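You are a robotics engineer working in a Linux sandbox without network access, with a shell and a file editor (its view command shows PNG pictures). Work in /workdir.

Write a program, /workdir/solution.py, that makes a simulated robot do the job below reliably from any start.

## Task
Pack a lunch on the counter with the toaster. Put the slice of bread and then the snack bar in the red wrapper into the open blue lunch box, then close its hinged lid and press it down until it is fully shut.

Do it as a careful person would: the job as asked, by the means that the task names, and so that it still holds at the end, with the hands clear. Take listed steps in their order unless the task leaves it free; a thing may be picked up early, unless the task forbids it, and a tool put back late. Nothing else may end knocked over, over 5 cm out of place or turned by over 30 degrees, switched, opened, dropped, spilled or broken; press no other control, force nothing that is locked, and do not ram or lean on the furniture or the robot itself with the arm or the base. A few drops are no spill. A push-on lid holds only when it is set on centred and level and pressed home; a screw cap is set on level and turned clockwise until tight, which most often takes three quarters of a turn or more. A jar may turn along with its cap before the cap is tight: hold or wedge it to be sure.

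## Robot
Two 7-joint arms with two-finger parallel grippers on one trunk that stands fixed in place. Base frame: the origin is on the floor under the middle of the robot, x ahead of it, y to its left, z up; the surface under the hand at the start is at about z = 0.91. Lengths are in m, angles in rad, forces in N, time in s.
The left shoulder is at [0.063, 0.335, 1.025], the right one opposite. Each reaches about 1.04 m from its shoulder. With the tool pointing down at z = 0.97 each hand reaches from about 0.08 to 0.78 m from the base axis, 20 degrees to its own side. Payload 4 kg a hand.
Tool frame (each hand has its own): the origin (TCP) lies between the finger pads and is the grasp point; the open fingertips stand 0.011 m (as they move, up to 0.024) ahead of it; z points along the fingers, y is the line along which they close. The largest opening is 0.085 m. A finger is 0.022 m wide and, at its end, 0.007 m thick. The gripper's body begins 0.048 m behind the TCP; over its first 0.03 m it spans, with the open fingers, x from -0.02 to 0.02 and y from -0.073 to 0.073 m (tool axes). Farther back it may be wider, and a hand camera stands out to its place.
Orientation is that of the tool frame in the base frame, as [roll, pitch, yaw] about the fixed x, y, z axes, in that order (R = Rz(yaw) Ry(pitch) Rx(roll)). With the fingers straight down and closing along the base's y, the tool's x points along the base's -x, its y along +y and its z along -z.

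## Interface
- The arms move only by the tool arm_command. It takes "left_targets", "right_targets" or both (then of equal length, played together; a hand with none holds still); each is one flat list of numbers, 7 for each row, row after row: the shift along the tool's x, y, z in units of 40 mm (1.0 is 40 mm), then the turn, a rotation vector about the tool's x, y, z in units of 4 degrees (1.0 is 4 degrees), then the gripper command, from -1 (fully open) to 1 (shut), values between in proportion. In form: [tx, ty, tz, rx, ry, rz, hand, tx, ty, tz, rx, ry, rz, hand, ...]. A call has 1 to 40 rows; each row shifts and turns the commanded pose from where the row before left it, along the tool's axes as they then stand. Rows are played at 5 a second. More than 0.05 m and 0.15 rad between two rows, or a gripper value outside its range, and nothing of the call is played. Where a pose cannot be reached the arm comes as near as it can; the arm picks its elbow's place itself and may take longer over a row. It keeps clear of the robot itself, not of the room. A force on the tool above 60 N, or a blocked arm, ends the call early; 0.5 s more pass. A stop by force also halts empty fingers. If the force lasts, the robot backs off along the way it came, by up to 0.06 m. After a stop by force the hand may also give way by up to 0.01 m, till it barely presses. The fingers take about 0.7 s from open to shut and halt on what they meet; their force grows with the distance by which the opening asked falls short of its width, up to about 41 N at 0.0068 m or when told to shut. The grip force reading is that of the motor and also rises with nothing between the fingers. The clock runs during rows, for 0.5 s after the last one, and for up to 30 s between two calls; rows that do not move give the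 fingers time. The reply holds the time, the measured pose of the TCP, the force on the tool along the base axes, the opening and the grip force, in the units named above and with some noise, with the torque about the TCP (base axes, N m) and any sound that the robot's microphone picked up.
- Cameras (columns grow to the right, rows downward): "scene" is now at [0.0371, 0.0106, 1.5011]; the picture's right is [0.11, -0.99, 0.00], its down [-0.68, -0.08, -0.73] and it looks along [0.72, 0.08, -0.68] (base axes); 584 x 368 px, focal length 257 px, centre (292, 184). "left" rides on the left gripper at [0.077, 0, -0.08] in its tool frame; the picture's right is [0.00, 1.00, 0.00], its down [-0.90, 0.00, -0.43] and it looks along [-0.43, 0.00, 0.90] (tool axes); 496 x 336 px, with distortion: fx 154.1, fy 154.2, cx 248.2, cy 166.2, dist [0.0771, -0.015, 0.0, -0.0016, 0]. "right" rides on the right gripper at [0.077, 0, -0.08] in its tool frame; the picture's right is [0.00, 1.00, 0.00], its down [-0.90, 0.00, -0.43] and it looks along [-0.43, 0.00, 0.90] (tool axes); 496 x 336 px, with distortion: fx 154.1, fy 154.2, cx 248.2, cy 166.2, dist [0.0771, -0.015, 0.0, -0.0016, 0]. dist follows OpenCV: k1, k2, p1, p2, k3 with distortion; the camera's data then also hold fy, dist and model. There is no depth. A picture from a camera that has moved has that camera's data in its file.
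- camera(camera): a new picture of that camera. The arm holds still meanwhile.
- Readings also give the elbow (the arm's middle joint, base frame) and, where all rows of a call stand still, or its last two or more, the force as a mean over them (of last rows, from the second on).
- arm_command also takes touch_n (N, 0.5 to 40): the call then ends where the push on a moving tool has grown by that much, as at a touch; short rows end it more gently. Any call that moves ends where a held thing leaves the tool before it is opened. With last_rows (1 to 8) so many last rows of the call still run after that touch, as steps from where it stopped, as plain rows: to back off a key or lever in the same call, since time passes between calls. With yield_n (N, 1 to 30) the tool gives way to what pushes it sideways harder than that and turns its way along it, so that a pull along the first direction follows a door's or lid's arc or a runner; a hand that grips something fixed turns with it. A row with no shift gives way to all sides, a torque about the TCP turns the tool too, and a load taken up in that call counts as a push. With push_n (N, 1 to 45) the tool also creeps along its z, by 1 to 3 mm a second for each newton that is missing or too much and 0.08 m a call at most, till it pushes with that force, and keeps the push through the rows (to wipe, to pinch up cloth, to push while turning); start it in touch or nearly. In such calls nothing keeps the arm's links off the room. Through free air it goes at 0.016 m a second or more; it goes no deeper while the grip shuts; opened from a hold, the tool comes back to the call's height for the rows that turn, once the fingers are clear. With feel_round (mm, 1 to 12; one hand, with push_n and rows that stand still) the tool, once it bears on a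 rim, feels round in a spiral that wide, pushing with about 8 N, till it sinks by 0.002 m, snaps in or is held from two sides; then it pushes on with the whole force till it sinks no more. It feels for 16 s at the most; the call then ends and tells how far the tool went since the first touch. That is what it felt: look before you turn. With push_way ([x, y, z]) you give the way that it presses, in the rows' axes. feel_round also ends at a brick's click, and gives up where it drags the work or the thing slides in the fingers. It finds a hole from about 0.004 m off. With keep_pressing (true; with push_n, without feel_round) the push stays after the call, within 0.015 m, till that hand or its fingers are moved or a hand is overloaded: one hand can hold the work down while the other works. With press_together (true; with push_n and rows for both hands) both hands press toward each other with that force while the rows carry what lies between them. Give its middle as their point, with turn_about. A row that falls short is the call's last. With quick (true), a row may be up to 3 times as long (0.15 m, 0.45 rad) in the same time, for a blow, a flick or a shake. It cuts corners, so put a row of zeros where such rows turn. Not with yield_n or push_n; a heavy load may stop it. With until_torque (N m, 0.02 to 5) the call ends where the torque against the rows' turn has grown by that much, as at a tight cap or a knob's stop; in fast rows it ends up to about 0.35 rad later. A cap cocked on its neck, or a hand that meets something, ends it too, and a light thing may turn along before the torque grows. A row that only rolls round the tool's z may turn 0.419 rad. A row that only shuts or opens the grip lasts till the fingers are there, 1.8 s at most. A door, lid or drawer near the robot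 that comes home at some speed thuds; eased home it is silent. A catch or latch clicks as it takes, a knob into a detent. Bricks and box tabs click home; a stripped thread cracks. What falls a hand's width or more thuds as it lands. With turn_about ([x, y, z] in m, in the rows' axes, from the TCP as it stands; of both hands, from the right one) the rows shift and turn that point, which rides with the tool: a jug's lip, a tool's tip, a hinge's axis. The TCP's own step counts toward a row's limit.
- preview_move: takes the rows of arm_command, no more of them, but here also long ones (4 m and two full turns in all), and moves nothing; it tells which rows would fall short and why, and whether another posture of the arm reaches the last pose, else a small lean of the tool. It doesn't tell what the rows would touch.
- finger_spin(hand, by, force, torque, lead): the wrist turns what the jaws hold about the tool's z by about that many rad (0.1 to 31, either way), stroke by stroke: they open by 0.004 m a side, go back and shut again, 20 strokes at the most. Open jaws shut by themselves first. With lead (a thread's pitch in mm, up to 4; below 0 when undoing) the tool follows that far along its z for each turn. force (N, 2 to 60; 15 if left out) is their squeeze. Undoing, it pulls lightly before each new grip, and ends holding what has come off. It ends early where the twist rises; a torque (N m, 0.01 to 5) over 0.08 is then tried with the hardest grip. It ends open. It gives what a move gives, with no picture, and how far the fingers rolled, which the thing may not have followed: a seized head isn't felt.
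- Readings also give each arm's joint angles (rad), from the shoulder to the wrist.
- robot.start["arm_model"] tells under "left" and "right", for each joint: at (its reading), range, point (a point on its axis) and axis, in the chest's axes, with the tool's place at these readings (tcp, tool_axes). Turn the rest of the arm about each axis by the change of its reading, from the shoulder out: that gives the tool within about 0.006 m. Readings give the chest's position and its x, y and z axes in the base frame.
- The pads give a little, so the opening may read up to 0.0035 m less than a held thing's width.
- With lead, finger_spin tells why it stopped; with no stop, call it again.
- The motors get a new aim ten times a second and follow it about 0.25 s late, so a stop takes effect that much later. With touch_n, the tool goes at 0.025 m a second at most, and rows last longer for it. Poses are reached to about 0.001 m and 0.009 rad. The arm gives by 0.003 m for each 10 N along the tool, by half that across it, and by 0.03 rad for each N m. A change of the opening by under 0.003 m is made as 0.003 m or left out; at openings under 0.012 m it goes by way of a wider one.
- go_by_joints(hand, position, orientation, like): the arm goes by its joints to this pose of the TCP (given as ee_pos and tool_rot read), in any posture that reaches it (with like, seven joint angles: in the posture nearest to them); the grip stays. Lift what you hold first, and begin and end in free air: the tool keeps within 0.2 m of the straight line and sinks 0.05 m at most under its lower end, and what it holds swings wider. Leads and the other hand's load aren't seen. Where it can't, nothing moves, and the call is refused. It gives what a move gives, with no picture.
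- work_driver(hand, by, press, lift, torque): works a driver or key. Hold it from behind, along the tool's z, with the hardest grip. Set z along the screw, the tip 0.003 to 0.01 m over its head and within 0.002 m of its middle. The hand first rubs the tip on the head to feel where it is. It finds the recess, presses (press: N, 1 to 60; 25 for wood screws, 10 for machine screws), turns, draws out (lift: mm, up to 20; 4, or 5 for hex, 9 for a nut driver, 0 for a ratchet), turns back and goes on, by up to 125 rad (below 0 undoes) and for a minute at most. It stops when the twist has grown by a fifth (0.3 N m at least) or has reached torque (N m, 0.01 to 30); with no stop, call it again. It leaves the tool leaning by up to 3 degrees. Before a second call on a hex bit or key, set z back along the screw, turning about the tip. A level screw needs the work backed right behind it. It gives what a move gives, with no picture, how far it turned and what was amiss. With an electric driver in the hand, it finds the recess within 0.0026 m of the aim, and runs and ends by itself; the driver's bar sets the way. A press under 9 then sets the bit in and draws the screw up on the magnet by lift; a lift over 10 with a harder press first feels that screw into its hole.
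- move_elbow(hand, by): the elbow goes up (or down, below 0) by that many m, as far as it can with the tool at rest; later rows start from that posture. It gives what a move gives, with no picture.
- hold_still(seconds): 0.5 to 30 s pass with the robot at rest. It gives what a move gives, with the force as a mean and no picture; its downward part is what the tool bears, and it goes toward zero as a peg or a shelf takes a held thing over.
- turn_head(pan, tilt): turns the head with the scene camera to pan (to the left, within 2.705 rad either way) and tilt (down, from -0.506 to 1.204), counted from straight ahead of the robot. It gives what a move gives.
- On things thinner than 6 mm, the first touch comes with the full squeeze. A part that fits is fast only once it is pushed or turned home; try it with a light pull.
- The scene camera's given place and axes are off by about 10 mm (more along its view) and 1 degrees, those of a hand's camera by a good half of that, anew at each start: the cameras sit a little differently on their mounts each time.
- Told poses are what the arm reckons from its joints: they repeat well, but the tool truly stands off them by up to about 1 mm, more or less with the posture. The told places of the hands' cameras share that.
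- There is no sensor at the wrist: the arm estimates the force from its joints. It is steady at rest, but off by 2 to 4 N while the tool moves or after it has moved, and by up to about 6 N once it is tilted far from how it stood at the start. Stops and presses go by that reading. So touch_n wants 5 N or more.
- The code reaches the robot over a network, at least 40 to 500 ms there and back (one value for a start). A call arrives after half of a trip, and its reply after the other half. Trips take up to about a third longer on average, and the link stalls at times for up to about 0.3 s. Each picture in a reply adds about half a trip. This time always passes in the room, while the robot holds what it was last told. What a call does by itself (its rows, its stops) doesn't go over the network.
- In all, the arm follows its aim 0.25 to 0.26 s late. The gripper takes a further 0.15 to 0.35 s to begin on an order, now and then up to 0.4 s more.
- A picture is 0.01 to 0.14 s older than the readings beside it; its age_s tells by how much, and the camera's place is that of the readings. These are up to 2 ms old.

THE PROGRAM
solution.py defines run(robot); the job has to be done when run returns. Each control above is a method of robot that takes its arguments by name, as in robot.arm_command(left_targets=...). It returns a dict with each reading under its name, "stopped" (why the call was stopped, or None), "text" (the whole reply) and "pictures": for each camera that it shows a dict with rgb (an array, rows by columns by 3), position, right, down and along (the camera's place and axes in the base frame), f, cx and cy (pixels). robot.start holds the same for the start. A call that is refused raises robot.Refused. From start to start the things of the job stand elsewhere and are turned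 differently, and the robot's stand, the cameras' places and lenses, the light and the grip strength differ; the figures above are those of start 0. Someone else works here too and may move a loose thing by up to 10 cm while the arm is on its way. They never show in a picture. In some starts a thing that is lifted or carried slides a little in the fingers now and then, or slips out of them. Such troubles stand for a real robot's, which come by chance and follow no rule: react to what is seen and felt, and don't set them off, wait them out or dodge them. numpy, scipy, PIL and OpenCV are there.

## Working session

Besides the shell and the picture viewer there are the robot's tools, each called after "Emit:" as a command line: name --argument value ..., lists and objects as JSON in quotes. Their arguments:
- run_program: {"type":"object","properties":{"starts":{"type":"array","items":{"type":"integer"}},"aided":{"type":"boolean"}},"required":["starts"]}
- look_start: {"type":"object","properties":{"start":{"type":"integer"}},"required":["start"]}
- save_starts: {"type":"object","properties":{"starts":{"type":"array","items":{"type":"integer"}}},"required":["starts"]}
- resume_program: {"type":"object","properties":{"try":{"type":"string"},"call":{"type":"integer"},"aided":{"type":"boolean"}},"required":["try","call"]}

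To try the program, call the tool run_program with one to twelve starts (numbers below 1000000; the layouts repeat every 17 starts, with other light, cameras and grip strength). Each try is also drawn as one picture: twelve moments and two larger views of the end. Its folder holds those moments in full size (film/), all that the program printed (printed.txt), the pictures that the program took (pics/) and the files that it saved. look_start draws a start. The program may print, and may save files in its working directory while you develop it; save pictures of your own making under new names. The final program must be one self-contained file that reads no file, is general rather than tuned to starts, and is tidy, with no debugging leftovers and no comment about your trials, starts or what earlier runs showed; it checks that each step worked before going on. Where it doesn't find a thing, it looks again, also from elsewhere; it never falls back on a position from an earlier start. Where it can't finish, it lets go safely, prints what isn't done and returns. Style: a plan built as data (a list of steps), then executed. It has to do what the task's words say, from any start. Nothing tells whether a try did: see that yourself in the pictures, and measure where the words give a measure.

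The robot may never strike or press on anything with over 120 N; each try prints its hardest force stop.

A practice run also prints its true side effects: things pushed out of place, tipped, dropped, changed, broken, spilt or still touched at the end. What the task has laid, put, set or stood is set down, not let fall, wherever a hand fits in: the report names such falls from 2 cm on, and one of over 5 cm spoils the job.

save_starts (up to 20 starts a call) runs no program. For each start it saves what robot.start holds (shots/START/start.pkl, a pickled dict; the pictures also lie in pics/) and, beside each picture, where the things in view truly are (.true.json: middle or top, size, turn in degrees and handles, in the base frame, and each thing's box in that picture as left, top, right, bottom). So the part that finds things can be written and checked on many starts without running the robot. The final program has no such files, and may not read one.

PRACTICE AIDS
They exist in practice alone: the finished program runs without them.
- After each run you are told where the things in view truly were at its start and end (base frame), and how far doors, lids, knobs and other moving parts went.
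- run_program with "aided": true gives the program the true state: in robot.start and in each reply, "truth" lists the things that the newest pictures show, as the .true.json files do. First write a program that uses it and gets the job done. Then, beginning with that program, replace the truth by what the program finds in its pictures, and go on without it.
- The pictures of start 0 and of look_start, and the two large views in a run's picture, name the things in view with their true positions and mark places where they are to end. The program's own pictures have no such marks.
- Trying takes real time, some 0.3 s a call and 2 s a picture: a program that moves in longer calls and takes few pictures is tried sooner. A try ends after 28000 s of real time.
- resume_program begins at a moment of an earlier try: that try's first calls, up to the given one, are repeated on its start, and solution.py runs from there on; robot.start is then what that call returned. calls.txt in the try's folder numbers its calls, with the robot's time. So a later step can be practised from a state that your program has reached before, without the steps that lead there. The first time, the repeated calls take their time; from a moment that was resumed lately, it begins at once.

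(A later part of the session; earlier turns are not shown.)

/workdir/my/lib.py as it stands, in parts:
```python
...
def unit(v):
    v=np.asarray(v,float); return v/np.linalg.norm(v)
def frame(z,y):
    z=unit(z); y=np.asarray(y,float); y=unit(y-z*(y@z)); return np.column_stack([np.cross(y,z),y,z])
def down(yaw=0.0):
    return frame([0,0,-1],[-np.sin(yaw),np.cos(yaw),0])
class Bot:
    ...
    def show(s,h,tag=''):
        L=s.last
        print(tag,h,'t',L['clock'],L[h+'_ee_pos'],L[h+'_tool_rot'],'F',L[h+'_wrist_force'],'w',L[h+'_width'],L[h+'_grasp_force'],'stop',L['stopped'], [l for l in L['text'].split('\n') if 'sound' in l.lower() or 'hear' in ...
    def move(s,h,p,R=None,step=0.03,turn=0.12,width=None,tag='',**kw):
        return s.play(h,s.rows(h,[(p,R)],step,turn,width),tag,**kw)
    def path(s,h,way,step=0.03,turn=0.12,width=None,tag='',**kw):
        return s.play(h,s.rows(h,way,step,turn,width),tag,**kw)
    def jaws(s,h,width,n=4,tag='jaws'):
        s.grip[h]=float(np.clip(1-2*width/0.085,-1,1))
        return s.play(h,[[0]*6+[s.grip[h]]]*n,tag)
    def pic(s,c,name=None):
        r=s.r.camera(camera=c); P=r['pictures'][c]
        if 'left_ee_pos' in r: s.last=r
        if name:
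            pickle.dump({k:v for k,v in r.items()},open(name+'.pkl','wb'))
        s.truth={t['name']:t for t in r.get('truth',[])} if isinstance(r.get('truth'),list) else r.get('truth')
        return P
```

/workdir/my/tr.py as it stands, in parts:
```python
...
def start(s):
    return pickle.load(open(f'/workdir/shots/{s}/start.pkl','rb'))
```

Emit:
run_program --starts '[0]' --aided true

```text
start 0: the program ran to its end; ended at 14 s after 14 calls; force stops 0; side effects: none; picture: runs/002_start0/film.png
truly, at the start (base frame, m): slice of bread middle [0.422, 0.044, 0.917]; lunch box middle [0.712, 0.015, 0.931], turned 180.0 degrees; snack bar middle [0.352, -0.134, 0.921], turned 90.0 degrees; lunch box lid middle [0.711, -0.097, 1.02], turned to 105.0 degrees (shut 0.0, open 105.0); lime middle [0.45, -0.305, 0.933], turned -90.0 degrees; range oven dial middle [0.332, 0.25, 0.857], turned to 0.0 degrees (shut 0.0, open 260.0); toaster browning dial middle [0.571, -0.28, 0.948], turned to 100.0 degrees (shut 0.0, open 250.0); toaster lever middle [0.681, -0.25, 1.036], slid to -0.0 (shut 0.0, open 0.076); range front right knob middle [0.332, 0.354, 0.857], turned to 180.0 degrees (shut 180.0, open 0.0); toaster middle [0.712, -0.25, 1.005], turned -90.0 degrees
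truly, at the end (base frame, m): slice of bread middle [0.422, 0.044, 0.917]; lunch box middle [0.712, 0.015, 0.931], turned 180.0 degrees; snack bar middle [0.352, -0.134, 0.921], turned 90.0 degrees; lunch box lid middle [0.711, -0.097, 1.02], turned to 105.0 degrees (shut 0.0, open 105.0); lime middle [0.45, -0.305, 0.933], turned -90.0 degrees; toaster cancel button middle [0.575, -0.22, 0.948], slid to -0.0 (shut 0.0, open 0.002); toaster lever middle [0.681, -0.25, 1.036], slid to -0.0 (shut 0.0, open 0.076); toaster browning dial middle [0.571, -0.28, 0.948], turned to 100.0 degrees (shut 0.0, open 250.0); toaster middle [0.712, -0.25, 1.005], turned -90.0 degrees; toaster cord middle [0.876, -0.082, 0.937]; top stove counter drawer middle [0.574, -0.14, 0.778], slid to 0.0 (shut 0.0, open 0.475); range oven dial middle [0.332, 0.25, 0.857], turned to 0.0 degrees (shut 0.0, open 260.0)
truly, parts that move: lunch box lid turns from 0 (shut) to 105 (open) degrees: 105 at the start, 105 to 105 on the way, 105 at the end; range oven dial turns from 0 (shut) to 260 (open) degrees: 0 at the start, 0 to 0 on the way, 0 at the end; toaster browning dial turns from 0 (shut) to 250 (open) degrees: 100 at the start, 100 to 100 on the way, 100 at the end; toaster lever slides from 0 (shut) to 76 (open) mm: -0 at the start, -0 to -0 on the way, -0 at the end; range front right knob turns from 180 (shut) to 0 (open) degrees: 180 at the start, 180 to 180 on the way, 180 at the end; top stove counter drawer slides from 0 (shut) to 475 (open) mm: 0 at the start, 0 to 0 on the way, 0 at the end; second stove counter drawer slides from 0 (shut) to 475 (open) mm: 0 at the start, 0 to 0 on the way, 0 at the end; range back right knob turns from 180 (shut) to 0 (open) degrees: 180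 at the start, 180 to 180 on the way, 180 at the end
<class 'list'> [{'name': 'slice of bread', 'centre': [0.422, 0.044, 0.917], 'corners': [[0.482, 0.077, 0.917], [0.382, 0.1, 0.921], [0.361, 0.013, 0.92], [0.453, -0.017, 0.92]], 'top_z': 0.923}, {'name': 'lunch box', 'centre': [0.712, 0.015, 0.931], 'size': [0.21, 0.138, 0.043], 'yaw': 180.0, 'tilt': 0, 'foot_top_
 right t 3.1 [0.3505, -0.3497, 1.1999] [3.14, -0.002, 3.141] F [-1.3, 0.6, 1.0] w 0.0853 0.0 stop None []
 left t 5.8 [0.4569, 0.0433, 0.9713] [3.14, -0.451, -3.138] F [2.2, -1.1, 0.5] w 0.0853 0.0 stop None []
dict_keys(['stopped', 'text', 'clock', 'left_ee_pos', 'left_tool_rot', 'left_wrist_force', 'left_ft_torque', 'left_width', 'left_grasp_force', 'left_joint angles', 'left_elbow', 'right_ee_pos', 'right_tool_rot', 'right_wrist_force', 'right_ft_torque', 'right_width', 'right_grasp_force', 'right_joint angles', 'right_elbow', "left joints allow a turn about the tool's z of", 'chest position', 'chest axes', 'head pan, tilt', 'truth', 'pictures'])
clock: 5.8
left_ee_pos: [0.4569, 0.0433, 0.9713]
left_tool_rot: [3.14, -0.451, -3.138]
left_wrist_force: [2.2, -1.1, 0.5]
left_ft_torque: [0.1, 0.19, -0.09]
left_width: 0.0853
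left_grasp_force: 0.0
left_joint angles: [0.445, 0.792, -0.106, 1.012, -0.15, 1.73, 2.608]
left_elbow: [0.3319, 0.2061, 1.3208]
right_ee_pos: [0.3505, -0.3499, 1.2]
right_tool_rot: [3.141, 0.0, 3.141]
right_wrist_force: [-1.3, -0.3, 0.4]
right_ft_torque: [-0.03, -0.18, -0.03]
right_width: 0.0853
right_grasp_force: 0.0
right_joint angles: [1.133, -0.14, 1.028, 1.428, 0.122, 1.784, 3.058]
right_elbow: [0.045, -0.382, 1.4421]
left joints allow a turn about the tool's z of: [1.222, -6.109]
chest position: [-0.0001, -0.0, 1.0248]
chest axes: [[1.0, 0.0, 0.0001], [0.0, 1.0, 0.0], [-0.0001, 0.0, 1.0]]
head pan, tilt: [0.113, 0.754]
 left t 7.9 [0.4216, 0.0448, 0.9774] [-3.138, 0.007, 3.139] F [1.5, -1.8, 0.4] w 0.0853 0.0 stop None []
 left t 10.8 [0.4224, 0.0431, 1.1664] [3.14, -0.002, 3.138] F [0.2, -0.3, 0.0] w 0.0853 0.2 stop None []
 left t 12.1 [0.5013, 0.0363, 1.163] [-3.133, -0.112, -3.138] F [-0.9, -2.7, 0.5] w 0.0853 0.0 stop None []
 left t 13.7 [0.5513, 0.0195, 1.1506] [-3.136, -0.011, 3.14] F [0.9, -1.3, 2.1] w 0.0853 0.1 stop None []
```

```bash
cd /workdir/runs/002_start0; ls . pics film; cat calls.txt | cut -c1-400
```

```text
.:
box_2.pkl
box_top.pkl
bread_2.pkl
bread_top.pkl
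calls.txt
film
film.png
pics
printed.txt
r2.pkl
sc1.pkl
sc2.pkl
sc3.pkl
solution.py

film:
00_0s.png
01_6s.png
02_6s.png
03_6s.png
04_6s.png
05_8s.png
06_8s.png
07_14s.png
08_14s.png
09_14s.png
10_14s.png
11_14s.png

pics:
000_left.json
000_left.png
000_right.json
000_right.png
000_scene.json
000_scene.png
004_left.json
004_left.png
005_scene.json
005_scene.png
007_left.json
007_left.png
008_scene.json
008_scene.png
009_right.json
009_right.png
012_left.json
012_left.png
015_left.json
015_left.png
016_scene.json
016_scene.png
1 3.1 s arm_command
2 5.8 s arm_command
3 6.0 s camera
4 6.3 s camera
5 7.9 s arm_command
6 8.1 s camera
7 8.4 s camera
8 8.6 s camera
9 10.8 s arm_command
10 12.1 s arm_command
11 12.3 s camera
12 13.7 s arm_command
13 13.9 s camera
14 14.2 s camera
```

View /workdir/runs/002_start0/film.png

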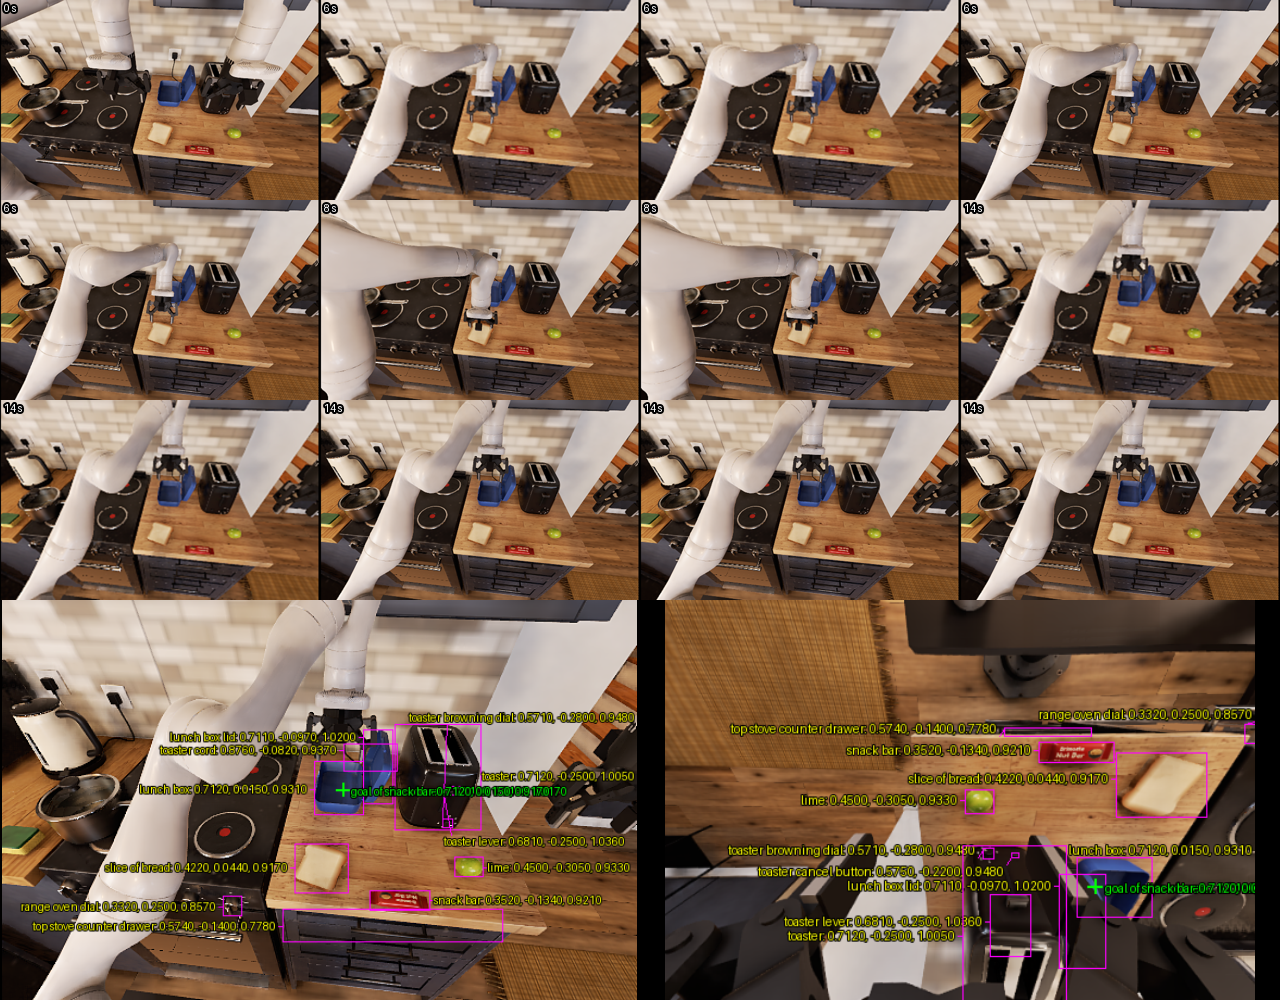

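```bash
cd /workdir/runs/002_start0; python3 -c "
import cv2, numpy as np
ims=[cv2.resize(cv2.imread('pics/'+n),(744,504),interpolation=cv2.INTER_CUBIC) for n in ['004_left.png','007_left.png','012_left.png','015_left.png']]
cv2.imwrite('/workdir/my/z.png',np.vstack([np.hstack(ims[:2]),np.hstack(ims[2:])]))
"
```

```text
(no output)
```

View /workdir/my/z.png

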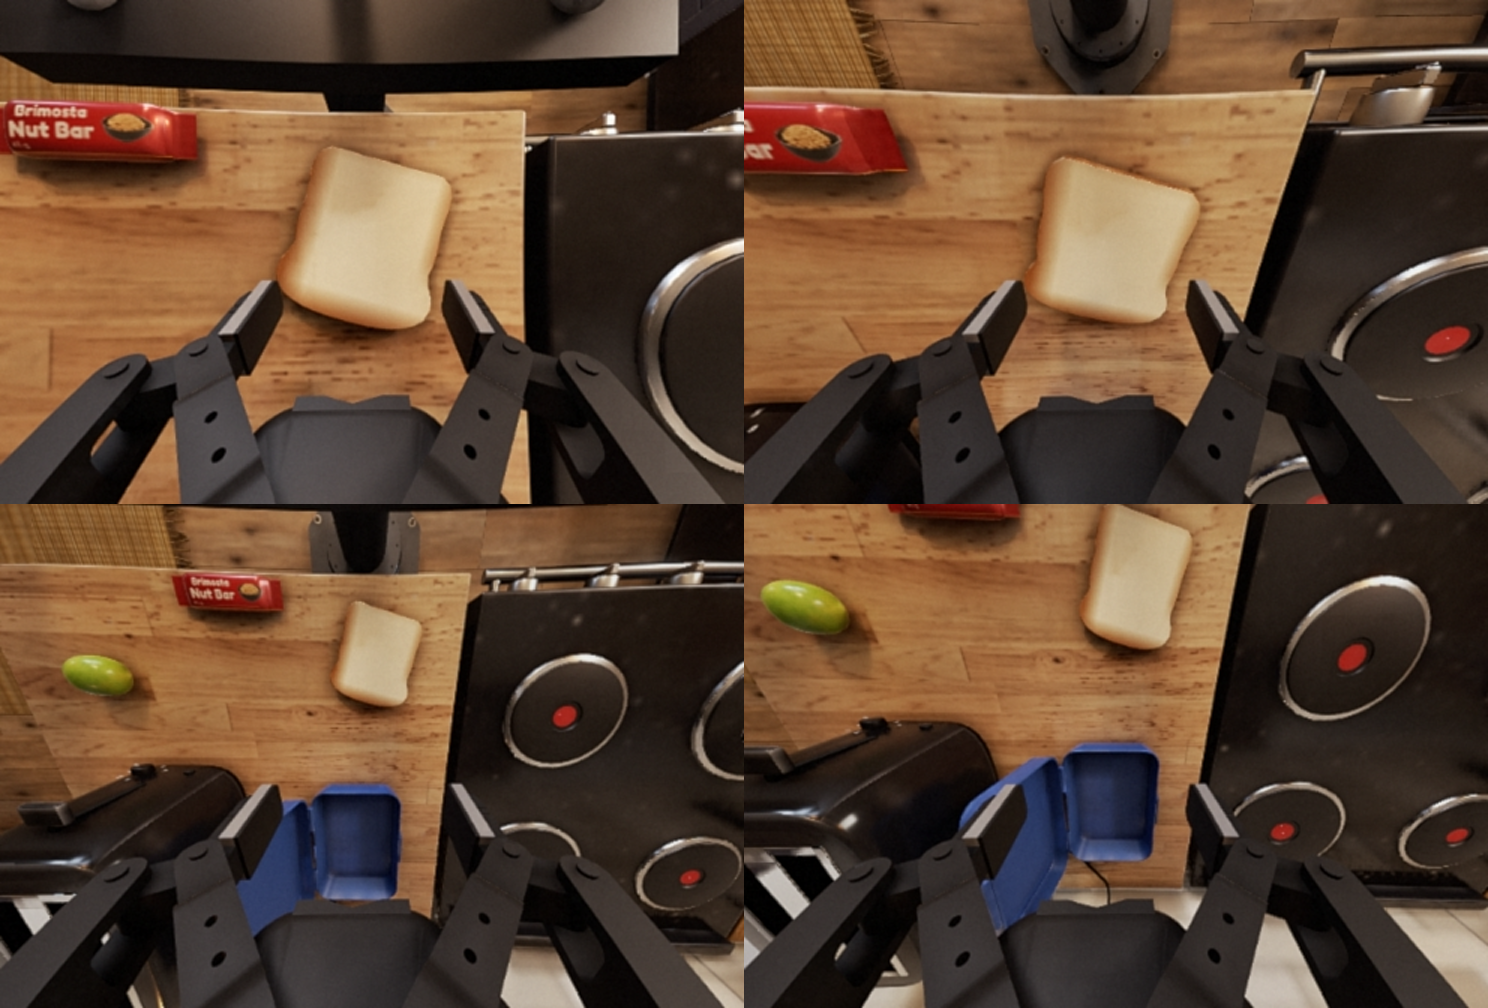

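```bash
cd /workdir; cat > my/cam.py <<'E'
import numpy as np, cv2, pickle
def project(P,X):
    X=np.asarray(X,float); d=X-P['position']
    z=d@P['along']; x=d@P['right']/z; y=d@P['down']/z
    if 'dist' in P:
        k1,k2,p1,p2,k3=P['dist']; r2=x*x+y*y; g=1+k1*r2+k2*r2*r2+k3*r2**3
        x,y=x*g+2*p1*x*y+p2*(r2+2*x*x), y*g+p1*(r2+2*y*y)+2*p2*x*y
    return np.stack([P['cx']+P['f']*x,P['cy']+P.get('fy',P['f'])*y],-1)
def ortho(P,c,z,half,res):
    g=np.arange(-half,half,res)
    X,Y=np.meshgrid(c[0]-g,c[1]-g,indexing='ij')
    uv=project(P,np.stack([X,Y,X*0+z],-1)).astype(np.float32)
    return cv2.remap(P['rgb'],uv[...,0]-0.5,uv[...,1]-0.5,cv2.INTER_CUBIC)
def load(f,c):
    return pickle.load(open(f,'rb'))['pictures'][c]
E
python3 -c "
import sys; sys.path.insert(0,'my')
from cam import *
ims=[]
for n in ['bread_top','bread_2']:
    P=load(f'runs/002_start0/{n}.pkl','left')
    im=ortho(P,[0.422,0.044],0.923,0.08,0.00025)[:,:,::-1].copy()
    M=cv2.getRotationMatrix2D((320,320),15,1); im=cv2.warpAffine(im,M,(640,640))
    for k in range(0,640,40):
        cv2.line(im,(k,0),(k,640),(255,0,0),1); cv2.line(im,(0,k),(640,k),(255,0,0),1)
    ims.append(im)
cv2.imwrite('my/z.png',np.hstack(ims))
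"; python3 -c "
import pickle
print(pickle.load(open('/workdir/runs/002_start0/box_top.pkl','rb'))['text'])"
```

```text
taken
```

View /workdir/my/z.png

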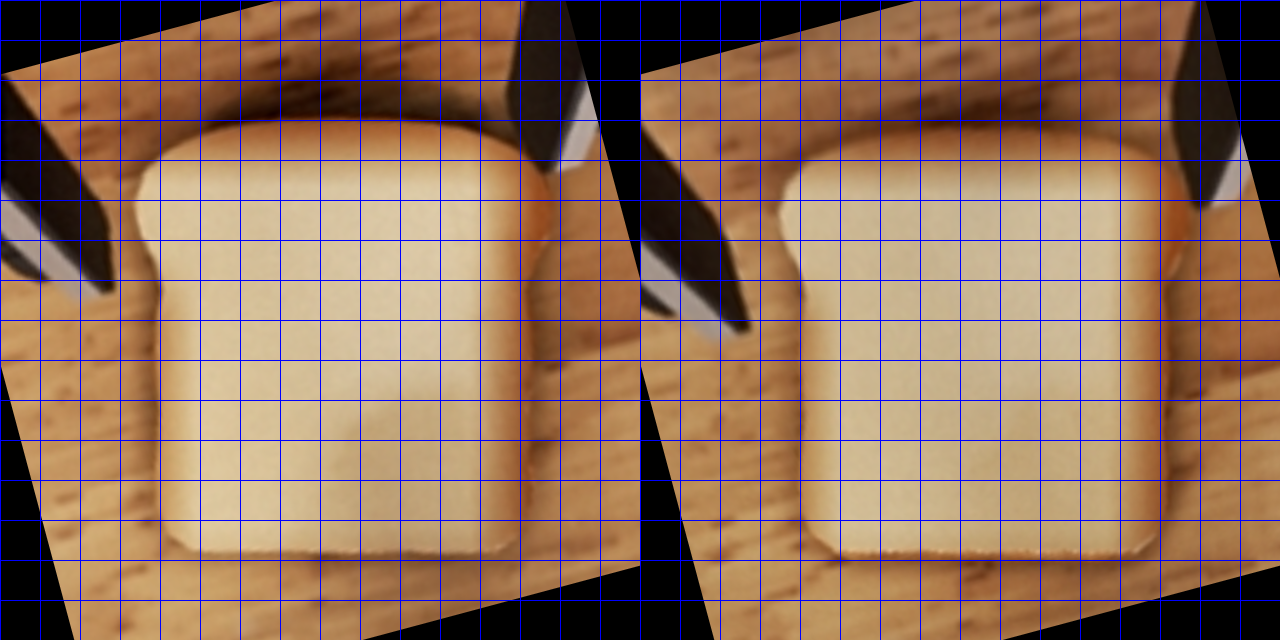

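```bash
cd /workdir; cat > my/e2.py <<'E'
def tr(B,n='slice of bread'):
    for t in B.last.get('truth',[]):
        if t['name']==n: print('   truth',t)
def run(robot):
    B=Bot(robot)
    T={t['name']:t for t in robot.start['truth']}
    b=np.array(T['slice of bread']['centre'])
    c=np.array(T['lunch box']['centre'])
    tilt=Rot.from_euler('y',25.5,degrees=True).as_matrix()
    R=tilt@down()
    rows=B.rows('left',[(c+[-0.06,0,0.22],R)])
    print(robot.preview_move(left_targets=[float(x) for r in rows for x in r])['text'])
    yaw=np.radians(-15)
    Rz=Rot.from_euler('z',yaw).as_matrix()
    g=b+Rz@[-0.012,-0.006,0]
    # right hand as a side camera
    B.move('right',[0.42,-0.17,1.0],frame([0,0.75,-0.66],[1,0,0]) if 0 else frame([0,0.75,-0.66],[-1,0,0]))
    B.move('left',[g[0],g[1],0.95],down(yaw))
    B.pic('left'); B.pic('right')
    for z in (0.936,0.933,0.931,0.929,0.927,0.925):
        B.move('left',[g[0],g[1],z],down(yaw),step=0.002,touch_n=6)
        B.last=robot.hold_still(seconds=0.5); B.show('left','still')
        if B.last['left_wrist_force'][2]>6: break
    B.pic('left'); tr(B); B.pic('right')
    B.move('left',[g[0],g[1],0.96],down(yaw))
    B.pic('left'); tr(B)
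E
cat my/lib.py my/e2.py > solution.py
```

```text
(no output)
```

Emit:
run_program --starts '[0]' --aided true

```text
start 0: the program ran to its end; ended at 28 s after 21 calls; force stops 0; side effects: none; picture: runs/003_start0/film.png
truly, at the start (base frame, m): slice of bread middle [0.422, 0.044, 0.917]; lunch box middle [0.712, 0.015, 0.931], turned 180.0 degrees; snack bar middle [0.352, -0.134, 0.921], turned 90.0 degrees; lunch box lid middle [0.711, -0.097, 1.02], turned to 105.0 degrees (shut 0.0, open 105.0); lime middle [0.45, -0.305, 0.933], turned -90.0 degrees; range oven dial middle [0.332, 0.25, 0.857], turned to 0.0 degrees (shut 0.0, open 260.0); toaster browning dial middle [0.571, -0.28, 0.948], turned to 100.0 degrees (shut 0.0, open 250.0); toaster lever middle [0.681, -0.25, 1.036], slid to -0.0 (shut 0.0, open 0.076); range front right knob middle [0.332, 0.354, 0.857], turned to 180.0 degrees (shut 180.0, open 0.0); toaster middle [0.712, -0.25, 1.005], turned -90.0 degrees
truly, at the end (base frame, m): slice of bread middle [0.422, 0.044, 0.916]; lunch box middle [0.712, 0.015, 0.932], turned 180.0 degrees; snack bar middle [0.352, -0.134, 0.921], turned 90.0 degrees; lunch box lid middle [0.711, -0.097, 1.02], turned to 105.0 degrees (shut 0.0, open 105.0); lime middle [0.45, -0.305, 0.933], turned -90.0 degrees; toaster cancel button middle [0.575, -0.22, 0.948], slid to -0.0 (shut 0.0, open 0.002); range oven dial middle [0.332, 0.25, 0.857], turned to 0.0 degrees (shut 0.0, open 260.0); toaster lever middle [0.681, -0.25, 1.036], slid to -0.0 (shut 0.0, open 0.076); top stove counter drawer middle [0.574, -0.14, 0.778], slid to 0.0 (shut 0.0, open 0.475); toaster middle [0.712, -0.25, 1.005], turned -90.0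 degrees; range front right knob middle [0.332, 0.354, 0.857], turned to 180.0 degrees (shut 180.0, open 0.0); second stove counter drawer middle [0.574, -0.14, 0.635], slid to 0.0 (shut 0.0, open 0.475); range back right knob middle [0.332, 0.457, 0.857], turned to 180.0 degrees (shut 180.0, open 0.0)
truly, parts that move: lunch box lid turns from 0 (shut) to 105 (open) degrees: 105 at the start, 105 to 105 on the way, 105 at the end; range oven dial turns from 0 (shut) to 260 (open) degrees: 0 at the start, 0 to 0 on the way, 0 at the end; toaster browning dial turns from 0 (shut) to 250 (open) degrees: 100 at the start, 100 to 100 on the way, 100 at the end; toaster lever slides from 0 (shut) to 76 (open) mm: -0 at the start, -0 to -0 on the way, -0 at the end; range front right knob turns from 180 (shut) to 0 (open) degrees: 180 at the start, 180 to 180 on the way, 180 at the end; top stove counter drawer slides from 0 (shut) to 475 (open) mm: 0 at the start, 0 to 0 on the way, 0 at the end; second stove counter drawer slides from 0 (shut) to 475 (open) mm: 0 at the start, 0 to 0 on the way, 0 at the end; range back right knob turns from 180 (shut) to 0 (open) degrees: 180 at the start, 180 to 180 on the way, 180 at the end
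left hand would fall short: row 5, 6, 7, 8, 9, 10, 11, 12 (row 5: joint 6 at its end (1 is at the shoulder); short by 0.012 m and 0.017 rad; no clear posture reaches the last pose from here)
 right t 7.8 [0.421, -0.1817, 1.0306] [-3.136, 0.815, -1.656] F [3.3, 0.9, 3.0] w 0.0853 0.0 stop stopped in row 15 (right hand): the arm was blocked (upper arm on something outside); the commanded pose is now the measured one []
 left t 10.4 [0.4084, 0.0408, 0.9495] [3.136, -0.005, 2.883] F [1.3, 0.4, 1.5] w 0.0853 0.2 stop None []
 left t 13.1 [0.4092, 0.0417, 0.9359] [-3.138, 0.0, 2.875] F [-0.1, -1.1, 1.3] w 0.0853 0.1 stop None []
still left t 14.3 [0.4092, 0.0416, 0.9361] [-3.138, 0.0, 2.875] F [0.0, -1.2, 1.3] w 0.0853 0.2 stop None []
 left t 15.4 [0.4094, 0.0415, 0.9338] [-3.138, 0.002, 2.885] F [-0.4, -0.5, 1.9] w 0.0853 0.0 stop None []
still left t 16.6 [0.4094, 0.0415, 0.9339] [-3.137, 0.002, 2.883] F [-0.4, -0.5, 1.7] w 0.0853 0.1 stop None []
 left t 17.6 [0.4087, 0.0413, 0.9303] [3.138, 0.0, 2.878] F [1.2, -0.6, 3.2] w 0.0853 0.4 stop None []
still left t 18.8 [0.4088, 0.0414, 0.9305] [3.14, 0.0, 2.878] F [1.3, -0.7, 2.9] w 0.0853 0.1 stop None []
 left t 19.7 [0.4088, 0.0414, 0.9295] [3.14, 0.0, 2.878] F [1.6, -0.7, 3.6] w 0.0853 0.2 stop None []
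still left t 20.9 [0.4088, 0.0414, 0.9292] [3.138, 0.0, 2.878] F [1.4, -0.9, 3.7] w 0.0853 0.4 stop None []
 left t 22.0 [0.4089, 0.0414, 0.9277] [3.138, 0.0, 2.878] F [1.4, -1.3, 4.2] w 0.0853 0.1 stop None []
still left t 23.2 [0.4089, 0.0415, 0.9275] [3.138, 0.0, 2.878] F [1.4, -1.3, 4.0] w 0.0853 0.0 stop None []
 left t 24.3 [0.4089, 0.0409, 0.9258] [-3.138, 0.005, 2.887] F [0.4, -1.3, 4.7] w 0.0853 0.5 stop None []
still left t 25.5 [0.4088, 0.0409, 0.9256] [-3.138, 0.005, 2.887] F [0.5, -1.3, 4.3] w 0.0853 0.1 stop None []
   truth {'name': 'slice of bread', 'centre': [0.422, 0.044, 0.916], 'corners': [[0.482, 0.077, 0.917], [0.382, 0.1, 0.913], [0.361, 0.013, 0.92], [0.453, -0.017, 0.92]], 'top_z': 0.923}
 left t 27.4 [0.4085, 0.042, 0.959] [-3.136, -0.004, 2.878] F [-0.7, 0.4, -0.9] w 0.0853 0.1 stop None []
   truth {'name': 'slice of bread', 'centre': [0.422, 0.044, 0.916], 'corners': [[0.482, 0.077, 0.917], [0.382, 0.1, 0.912], [0.361, 0.013, 0.92], [0.453, -0.017, 0.92]], 'top_z': 0.923}
```

```bash
cd /workdir; cat > my/sheet.py <<'E'
import sys, glob, cv2, numpy as np
# usage: sheet.py rundir [pattern] [cols] [scale] [from] [to]
d=sys.argv[1]; pat=sys.argv[2] if len(sys.argv)>2 else '*'; cols=int(sys.argv[3]) if len(sys.argv)>3 else 3; sc=float(sys.argv[4]) if len(sys.argv)>4 else 1
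fs=[f for f in sorted(glob.glob(f'{d}/pics/{pat}.png')) if '/000_' not in f]
if len(sys.argv)>5: fs=fs[int(sys.argv[5]):int(sys.argv[6]) if len(sys.argv)>6 else None]
ims=[]
for f in fs:
    im=cv2.resize(cv2.imread(f),(int(496*sc),int(336*sc)),interpolation=cv2.INTER_CUBIC if sc>1 else cv2.INTER_AREA)
    cv2.putText(im,f.split('/')[-1][:-4],(5,18),0,0.55,(0,255,0),1); ims.append(im)
while len(ims)%cols: ims.append(ims[0]*0)
cv2.imwrite('/workdir/my/z.png',np.vstack([np.hstack(ims[i:i+cols]) for i in range(0,len(ims),cols)]))
print(len(fs))
E
python3 my/sheet.py runs/003_start0 '*' 3 1.1
```

```text
5
```

View /workdir/my/z.png

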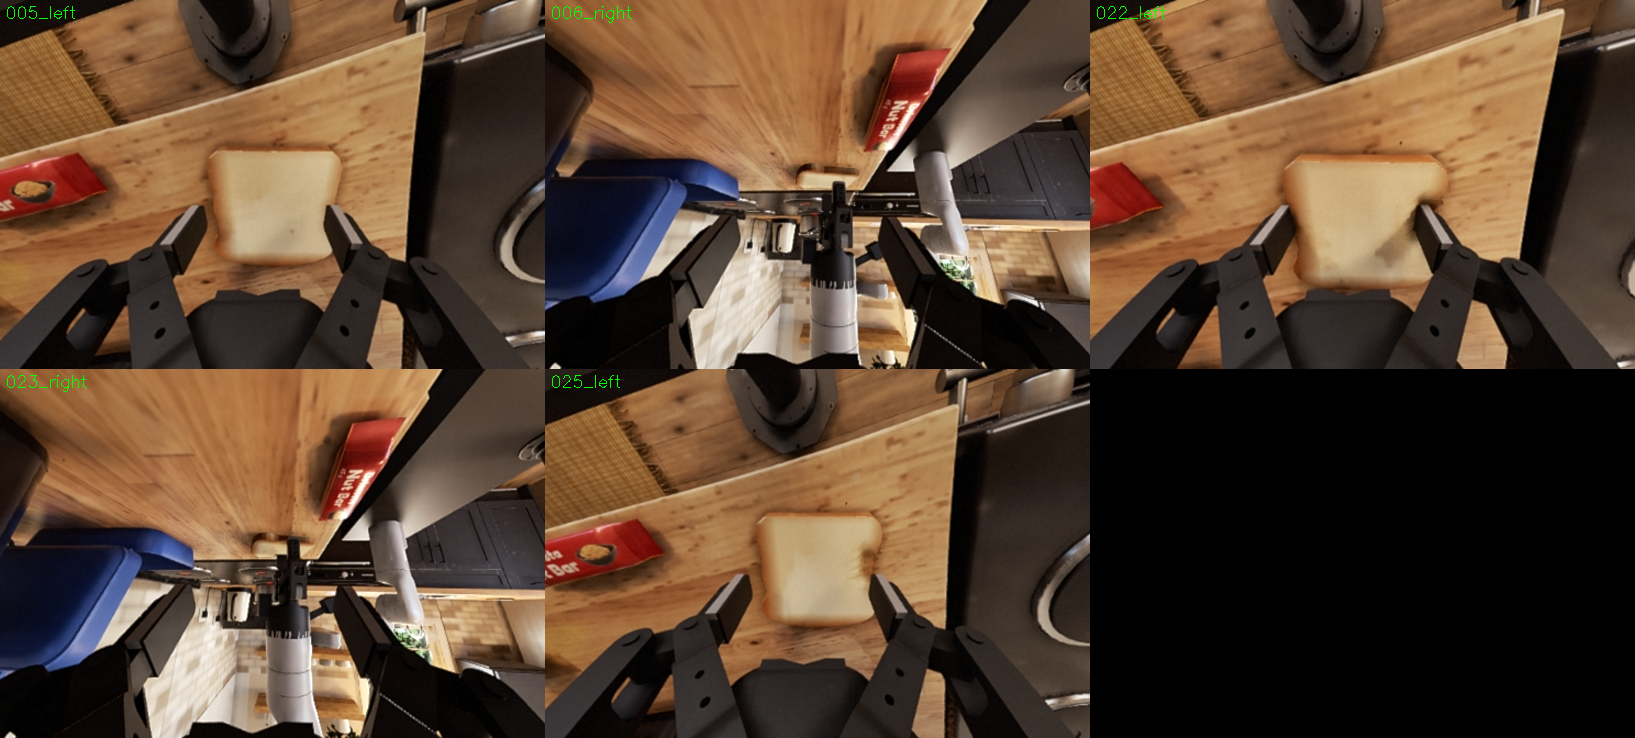

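```bash
cd /workdir; cat > my/e3.py <<'E'
def tr(B,n='slice of bread'):
    for t in B.last.get('truth',[]):
        if t['name']==n: print('   truth',{k:v for k,v in t.items() if k!='name'})
def run(robot):
    B=Bot(robot)
    T={t['name']:t for t in robot.start['truth']}
    b=np.array(T['slice of bread']['centre'])
    yaw=np.radians(-15)
    Rz=Rot.from_euler('z',yaw).as_matrix()
    g=b+Rz@[-0.008,0,0]
    B.move('right',[0.35,-0.3,1.2])
    B.move('left',[g[0],g[1],0.95],down(yaw))
    B.move('left',[g[0],g[1],0.936],down(yaw),step=0.005)
    B.pic('left')
    for z in (0.930,0.926,0.9235):
        B.move('left',[g[0],g[1],z],down(yaw),step=0.002)
        B.pic('left')
    B.jaws('left',0.078); B.pic('left'); tr(B)
    B.jaws('left',0.070); B.pic('left'); tr(B)
    B.move('left',[g[0],g[1],0.97],down(yaw),step=0.005)
    B.pic('left'); tr(B); B.pic('scene')
    B.move('left',[g[0],g[1],0.925],down(yaw),step=0.005)
    B.jaws('left',0.085)
    B.move('left',[g[0],g[1],0.95],down(yaw),step=0.005)
    B.pic('left'); tr(B)
    robot.hold_still(seconds=10)
    B.pic('left'); tr(B)
E
cat my/lib.py my/e3.py > solution.py
cat > my/last.sh <<'E'
ls -d /workdir/runs/* | tail -${1:-1}
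E
```

```text
(no output)
```

Emit:
run_program --starts '[0]' --aided true

```text
start 0: the program ran to its end; ended at 35 s after 23 calls; force stops 0; side effects: none; picture: runs/004_start0/film.png
truly, at the start (base frame, m): slice of bread middle [0.422, 0.044, 0.917]; lunch box middle [0.712, 0.015, 0.931], turned 180.0 degrees; snack bar middle [0.352, -0.134, 0.921], turned 90.0 degrees; lunch box lid middle [0.711, -0.097, 1.02], turned to 105.0 degrees (shut 0.0, open 105.0); lime middle [0.45, -0.305, 0.933], turned -90.0 degrees; range oven dial middle [0.332, 0.25, 0.857], turned to 0.0 degrees (shut 0.0, open 260.0); toaster browning dial middle [0.571, -0.28, 0.948], turned to 100.0 degrees (shut 0.0, open 250.0); toaster lever middle [0.681, -0.25, 1.036], slid to -0.0 (shut 0.0, open 0.076); range front right knob middle [0.332, 0.354, 0.857], turned to 180.0 degrees (shut 180.0, open 0.0); toaster middle [0.712, -0.25, 1.005], turned -90.0 degrees
truly, at the end (base frame, m): slice of bread middle [0.422, 0.045, 0.916]; lunch box middle [0.712, 0.015, 0.932], turned 180.0 degrees; snack bar middle [0.352, -0.134, 0.921], turned 90.0 degrees; lunch box lid middle [0.711, -0.097, 1.02], turned to 105.0 degrees (shut 0.0, open 105.0); range oven dial middle [0.332, 0.25, 0.857], turned to 0.0 degrees (shut 0.0, open 260.0); lime middle [0.45, -0.305, 0.933], turned -90.0 degrees; top stove counter drawer middle [0.574, -0.14, 0.778], slid to 0.0 (shut 0.0, open 0.475); toaster cancel button middle [0.575, -0.22, 0.948], slid to -0.0 (shut 0.0, open 0.002); range front right knob middle [0.332, 0.354, 0.857], turned to 180.0 degrees (shut 180.0, open 0.0); toaster browning dial middle [0.571, -0.28, 0.948], turned to 100.0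 degrees (shut 0.0, open 250.0); toaster lever middle [0.681, -0.25, 1.036], slid to -0.0 (shut 0.0, open 0.076); second stove counter drawer middle [0.574, -0.14, 0.635], slid to 0.0 (shut 0.0, open 0.475); toaster middle [0.712, -0.25, 1.005], turned -90.0 degrees; range back right knob middle [0.332, 0.457, 0.857], turned to 180.0 degrees (shut 180.0, open 0.0)
truly, parts that move: lunch box lid turns from 0 (shut) to 105 (open) degrees: 105 at the start, 105 to 105 on the way, 105 at the end; range oven dial turns from 0 (shut) to 260 (open) degrees: 0 at the start, 0 to 0 on the way, 0 at the end; toaster browning dial turns from 0 (shut) to 250 (open) degrees: 100 at the start, 100 to 100 on the way, 100 at the end; toaster lever slides from 0 (shut) to 76 (open) mm: -0 at the start, -0 to -0 on the way, -0 at the end; range front right knob turns from 180 (shut) to 0 (open) degrees: 180 at the start, 180 to 180 on the way, 180 at the end; top stove counter drawer slides from 0 (shut) to 475 (open) mm: 0 at the start, 0 to 0 on the way, 0 at the end; second stove counter drawer slides from 0 (shut) to 475 (open) mm: 0 at the start, 0 to 0 on the way, 0 at the end; range back right knob turns from 180 (shut) to 0 (open) degrees: 180 at the start, 180 to 180 on the way, 180 at the end
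 right t 2.0 [0.3494, -0.3006, 1.1996] [3.14, 0.0, 3.14] F [-1.1, 0.5, 0.1] w 0.0853 0.0 stop None []
 left t 4.7 [0.4138, 0.0459, 0.9496] [3.138, -0.002, 2.878] F [-1.1, -1.1, 1.0] w 0.0853 0.0 stop None []
 left t 6.0 [0.4151, 0.0459, 0.9361] [-3.136, 0.004, 2.879] F [1.4, -1.4, 1.4] w 0.0853 0.0 stop None []
 left t 7.7 [0.4141, 0.0461, 0.9305] [3.14, 0.002, 2.88] F [0.6, -1.8, 2.6] w 0.0853 0.0 stop None []
 left t 9.3 [0.4146, 0.046, 0.9266] [-3.14, -0.005, 2.88] F [1.1, -1.7, 4.8] w 0.0853 0.3 stop None []
 left t 10.7 [0.4147, 0.0459, 0.9249] [3.14, 0.005, 2.88] F [0.9, -0.2, 7.3] w 0.0855 0.2 stop None []
jaws left t 12.8 [0.4148, 0.0458, 0.9272] [3.138, 0.007, 2.881] F [-1.0, -1.0, 8.6] w 0.0765 4.9 stop None []
   truth {'centre': [0.423, 0.044, 0.916], 'corners': [[0.482, 0.077, 0.917], [0.383, 0.1, 0.914], [0.361, 0.013, 0.914], [0.458, -0.014, 0.917]], 'top_z': 0.924}
jaws left t 15.0 [0.4152, 0.0456, 0.9293] [3.14, 0.009, 2.881] F [-2.1, -0.5, 12.5] w 0.068 6.3 stop None []
   truth {'centre': [0.423, 0.044, 0.916], 'corners': [[0.482, 0.077, 0.918], [0.384, 0.1, 0.916], [0.36, 0.016, 0.914], [0.457, -0.014, 0.917]], 'top_z': 0.926}
 left t 17.0 [0.4136, 0.0461, 0.9487] [3.14, -0.004, 2.879] F [-0.3, -1.6, 0.2] w 0.0705 1.3 stop stopped in row 6 (left hand): the held thing left the tool; the commanded pose is now the measured one []
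   truth {'centre': [0.421, 0.045, 0.916], 'corners': [[0.481, 0.078, 0.917], [0.382, 0.101, 0.913], [0.36, 0.014, 0.914], [0.457, -0.012, 0.917]], 'top_z': 0.924}
 left t 19.3 [0.4146, 0.0457, 0.9297] [-3.141, 0.002, 2.88] F [-0.7, -0.3, 10.5] w 0.0712 2.7 stop None []
jaws left t 22.0 [0.4146, 0.0454, 0.9304] [-3.141, 0.0, 2.88] F [0.2, -0.8, 1.6] w 0.0853 0.2 stop None []
 left t 23.5 [0.4142, 0.0467, 0.945] [-3.141, 0.0, 2.88] F [0.8, -1.7, -1.9] w 0.0853 0.1 stop None []
   truth {'centre': [0.422, 0.045, 0.916], 'corners': [[0.481, 0.078, 0.917], [0.382, 0.102, 0.913], [0.36, 0.015, 0.914], [0.452, -0.015, 0.92]], 'top_z': 0.923}
   truth {'centre': [0.422, 0.045, 0.916], 'corners': [[0.481, 0.078, 0.917], [0.382, 0.102, 0.913], [0.36, 0.015, 0.914], [0.452, -0.015, 0.92]], 'top_z': 0.923}
```

```bash
cd /workdir; python3 my/sheet.py $(sh my/last.sh) '*' 4 0.85
```

```text
10
```

View /workdir/my/z.png

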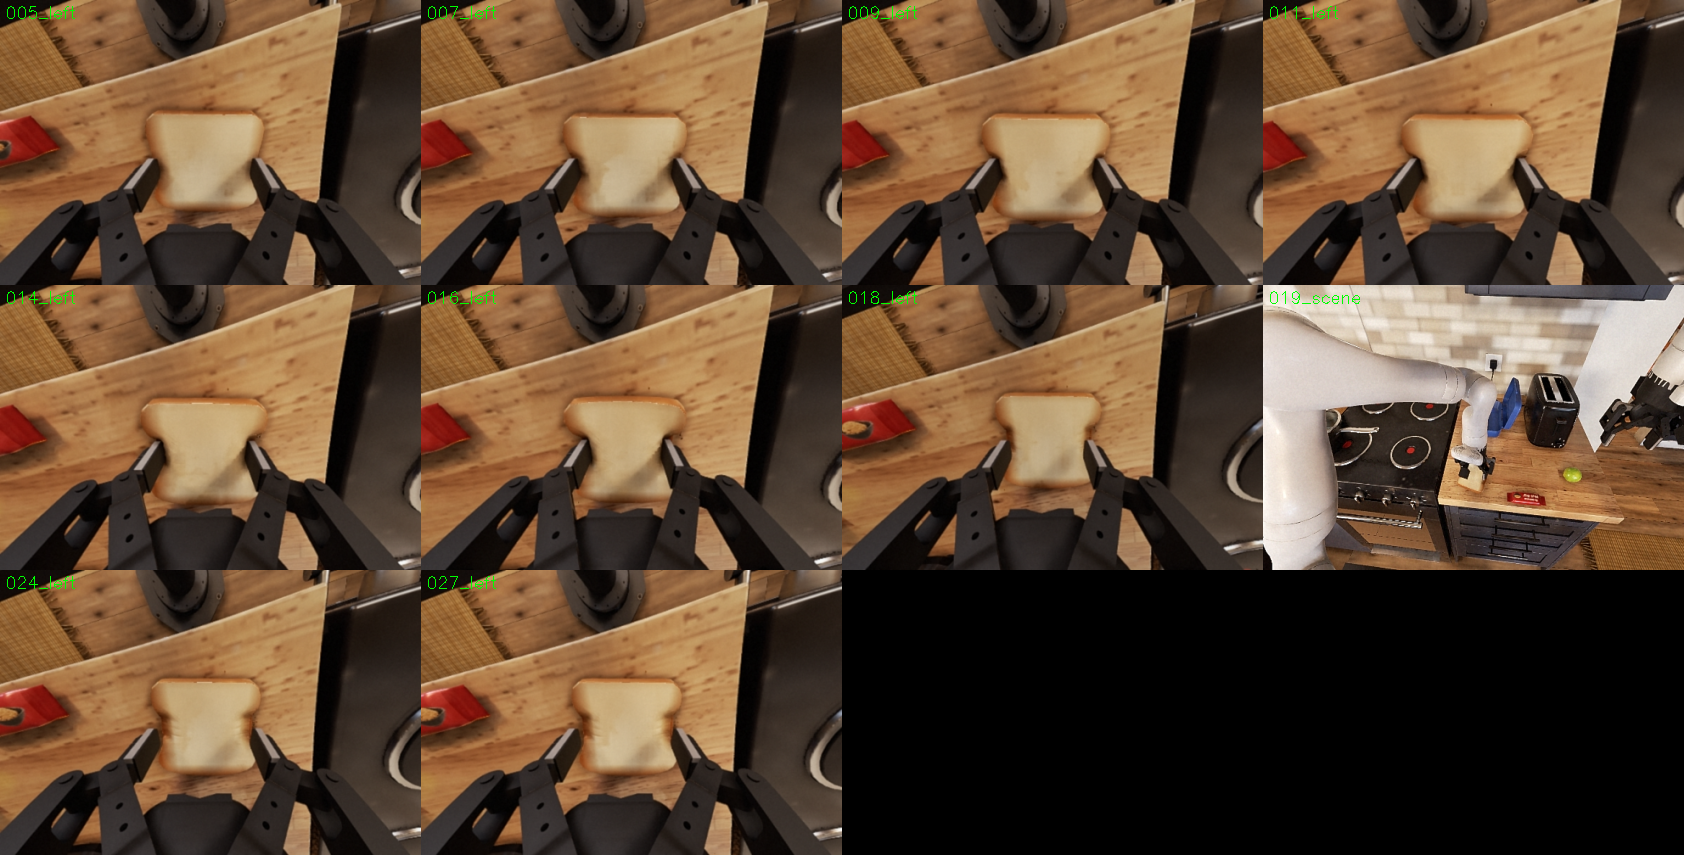

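```bash
cd /workdir; cat >> my/lib.py <<'E'
def tip(w):
    return 0.011+np.sqrt(0.0571**2-(0.0375-(0.085-w)/2)**2)-0.0431
def tr(B,n='slice of bread'):
    for t in B.last.get('truth',[]):
        if t['name']==n:
            print('   truth',{k:v for k,v in t.items() if k!='name'}); return t
E
cat > my/e4.py <<'E'
def run(robot):
    B=Bot(robot)
    T={t['name']:t for t in robot.start['truth']}
    b=np.array(T['slice of bread']['centre'])
    yaw=np.radians(-15)
    Rz=Rot.from_euler('z',yaw).as_matrix()
    corner=b+Rz@[-0.055,-0.046,0]
    d=Rz@unit([1,1,0])
    g=corner+d*0.027
    R=down(yaw+np.pi/4)
    B.move('right',[0.35,-0.3,1.2])
    B.move('left',[g[0],g[1],0.95],R)
    W=0.066
    z=0.91+0.002+tip(W)
    B.move('left',[g[0],g[1],z],R,step=0.005)
    B.pic('left')
    for w in (0.076,0.071,W):
        B.jaws('left',w); B.pic('left'); tr(B)
    B.move('left',[g[0],g[1],z+0.015],R,step=0.003)
    B.pic('left'); tr(B)
    B.move('left',[g[0],g[1],z+0.05],R,step=0.005)
    B.pic('left'); tr(B)
    B.last=robot.hold_still(seconds=5)
    B.pic('left'); tr(B); B.pic('right')
    B.move('left',[g[0],g[1],z],R,step=0.005)
    B.jaws('left',0.085)
    B.move('left',[g[0],g[1],0.95],R,step=0.005)
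    B.pic('left'); tr(B)
E
cat my/lib.py my/e4.py > solution.py
```

```text
(no output)
```

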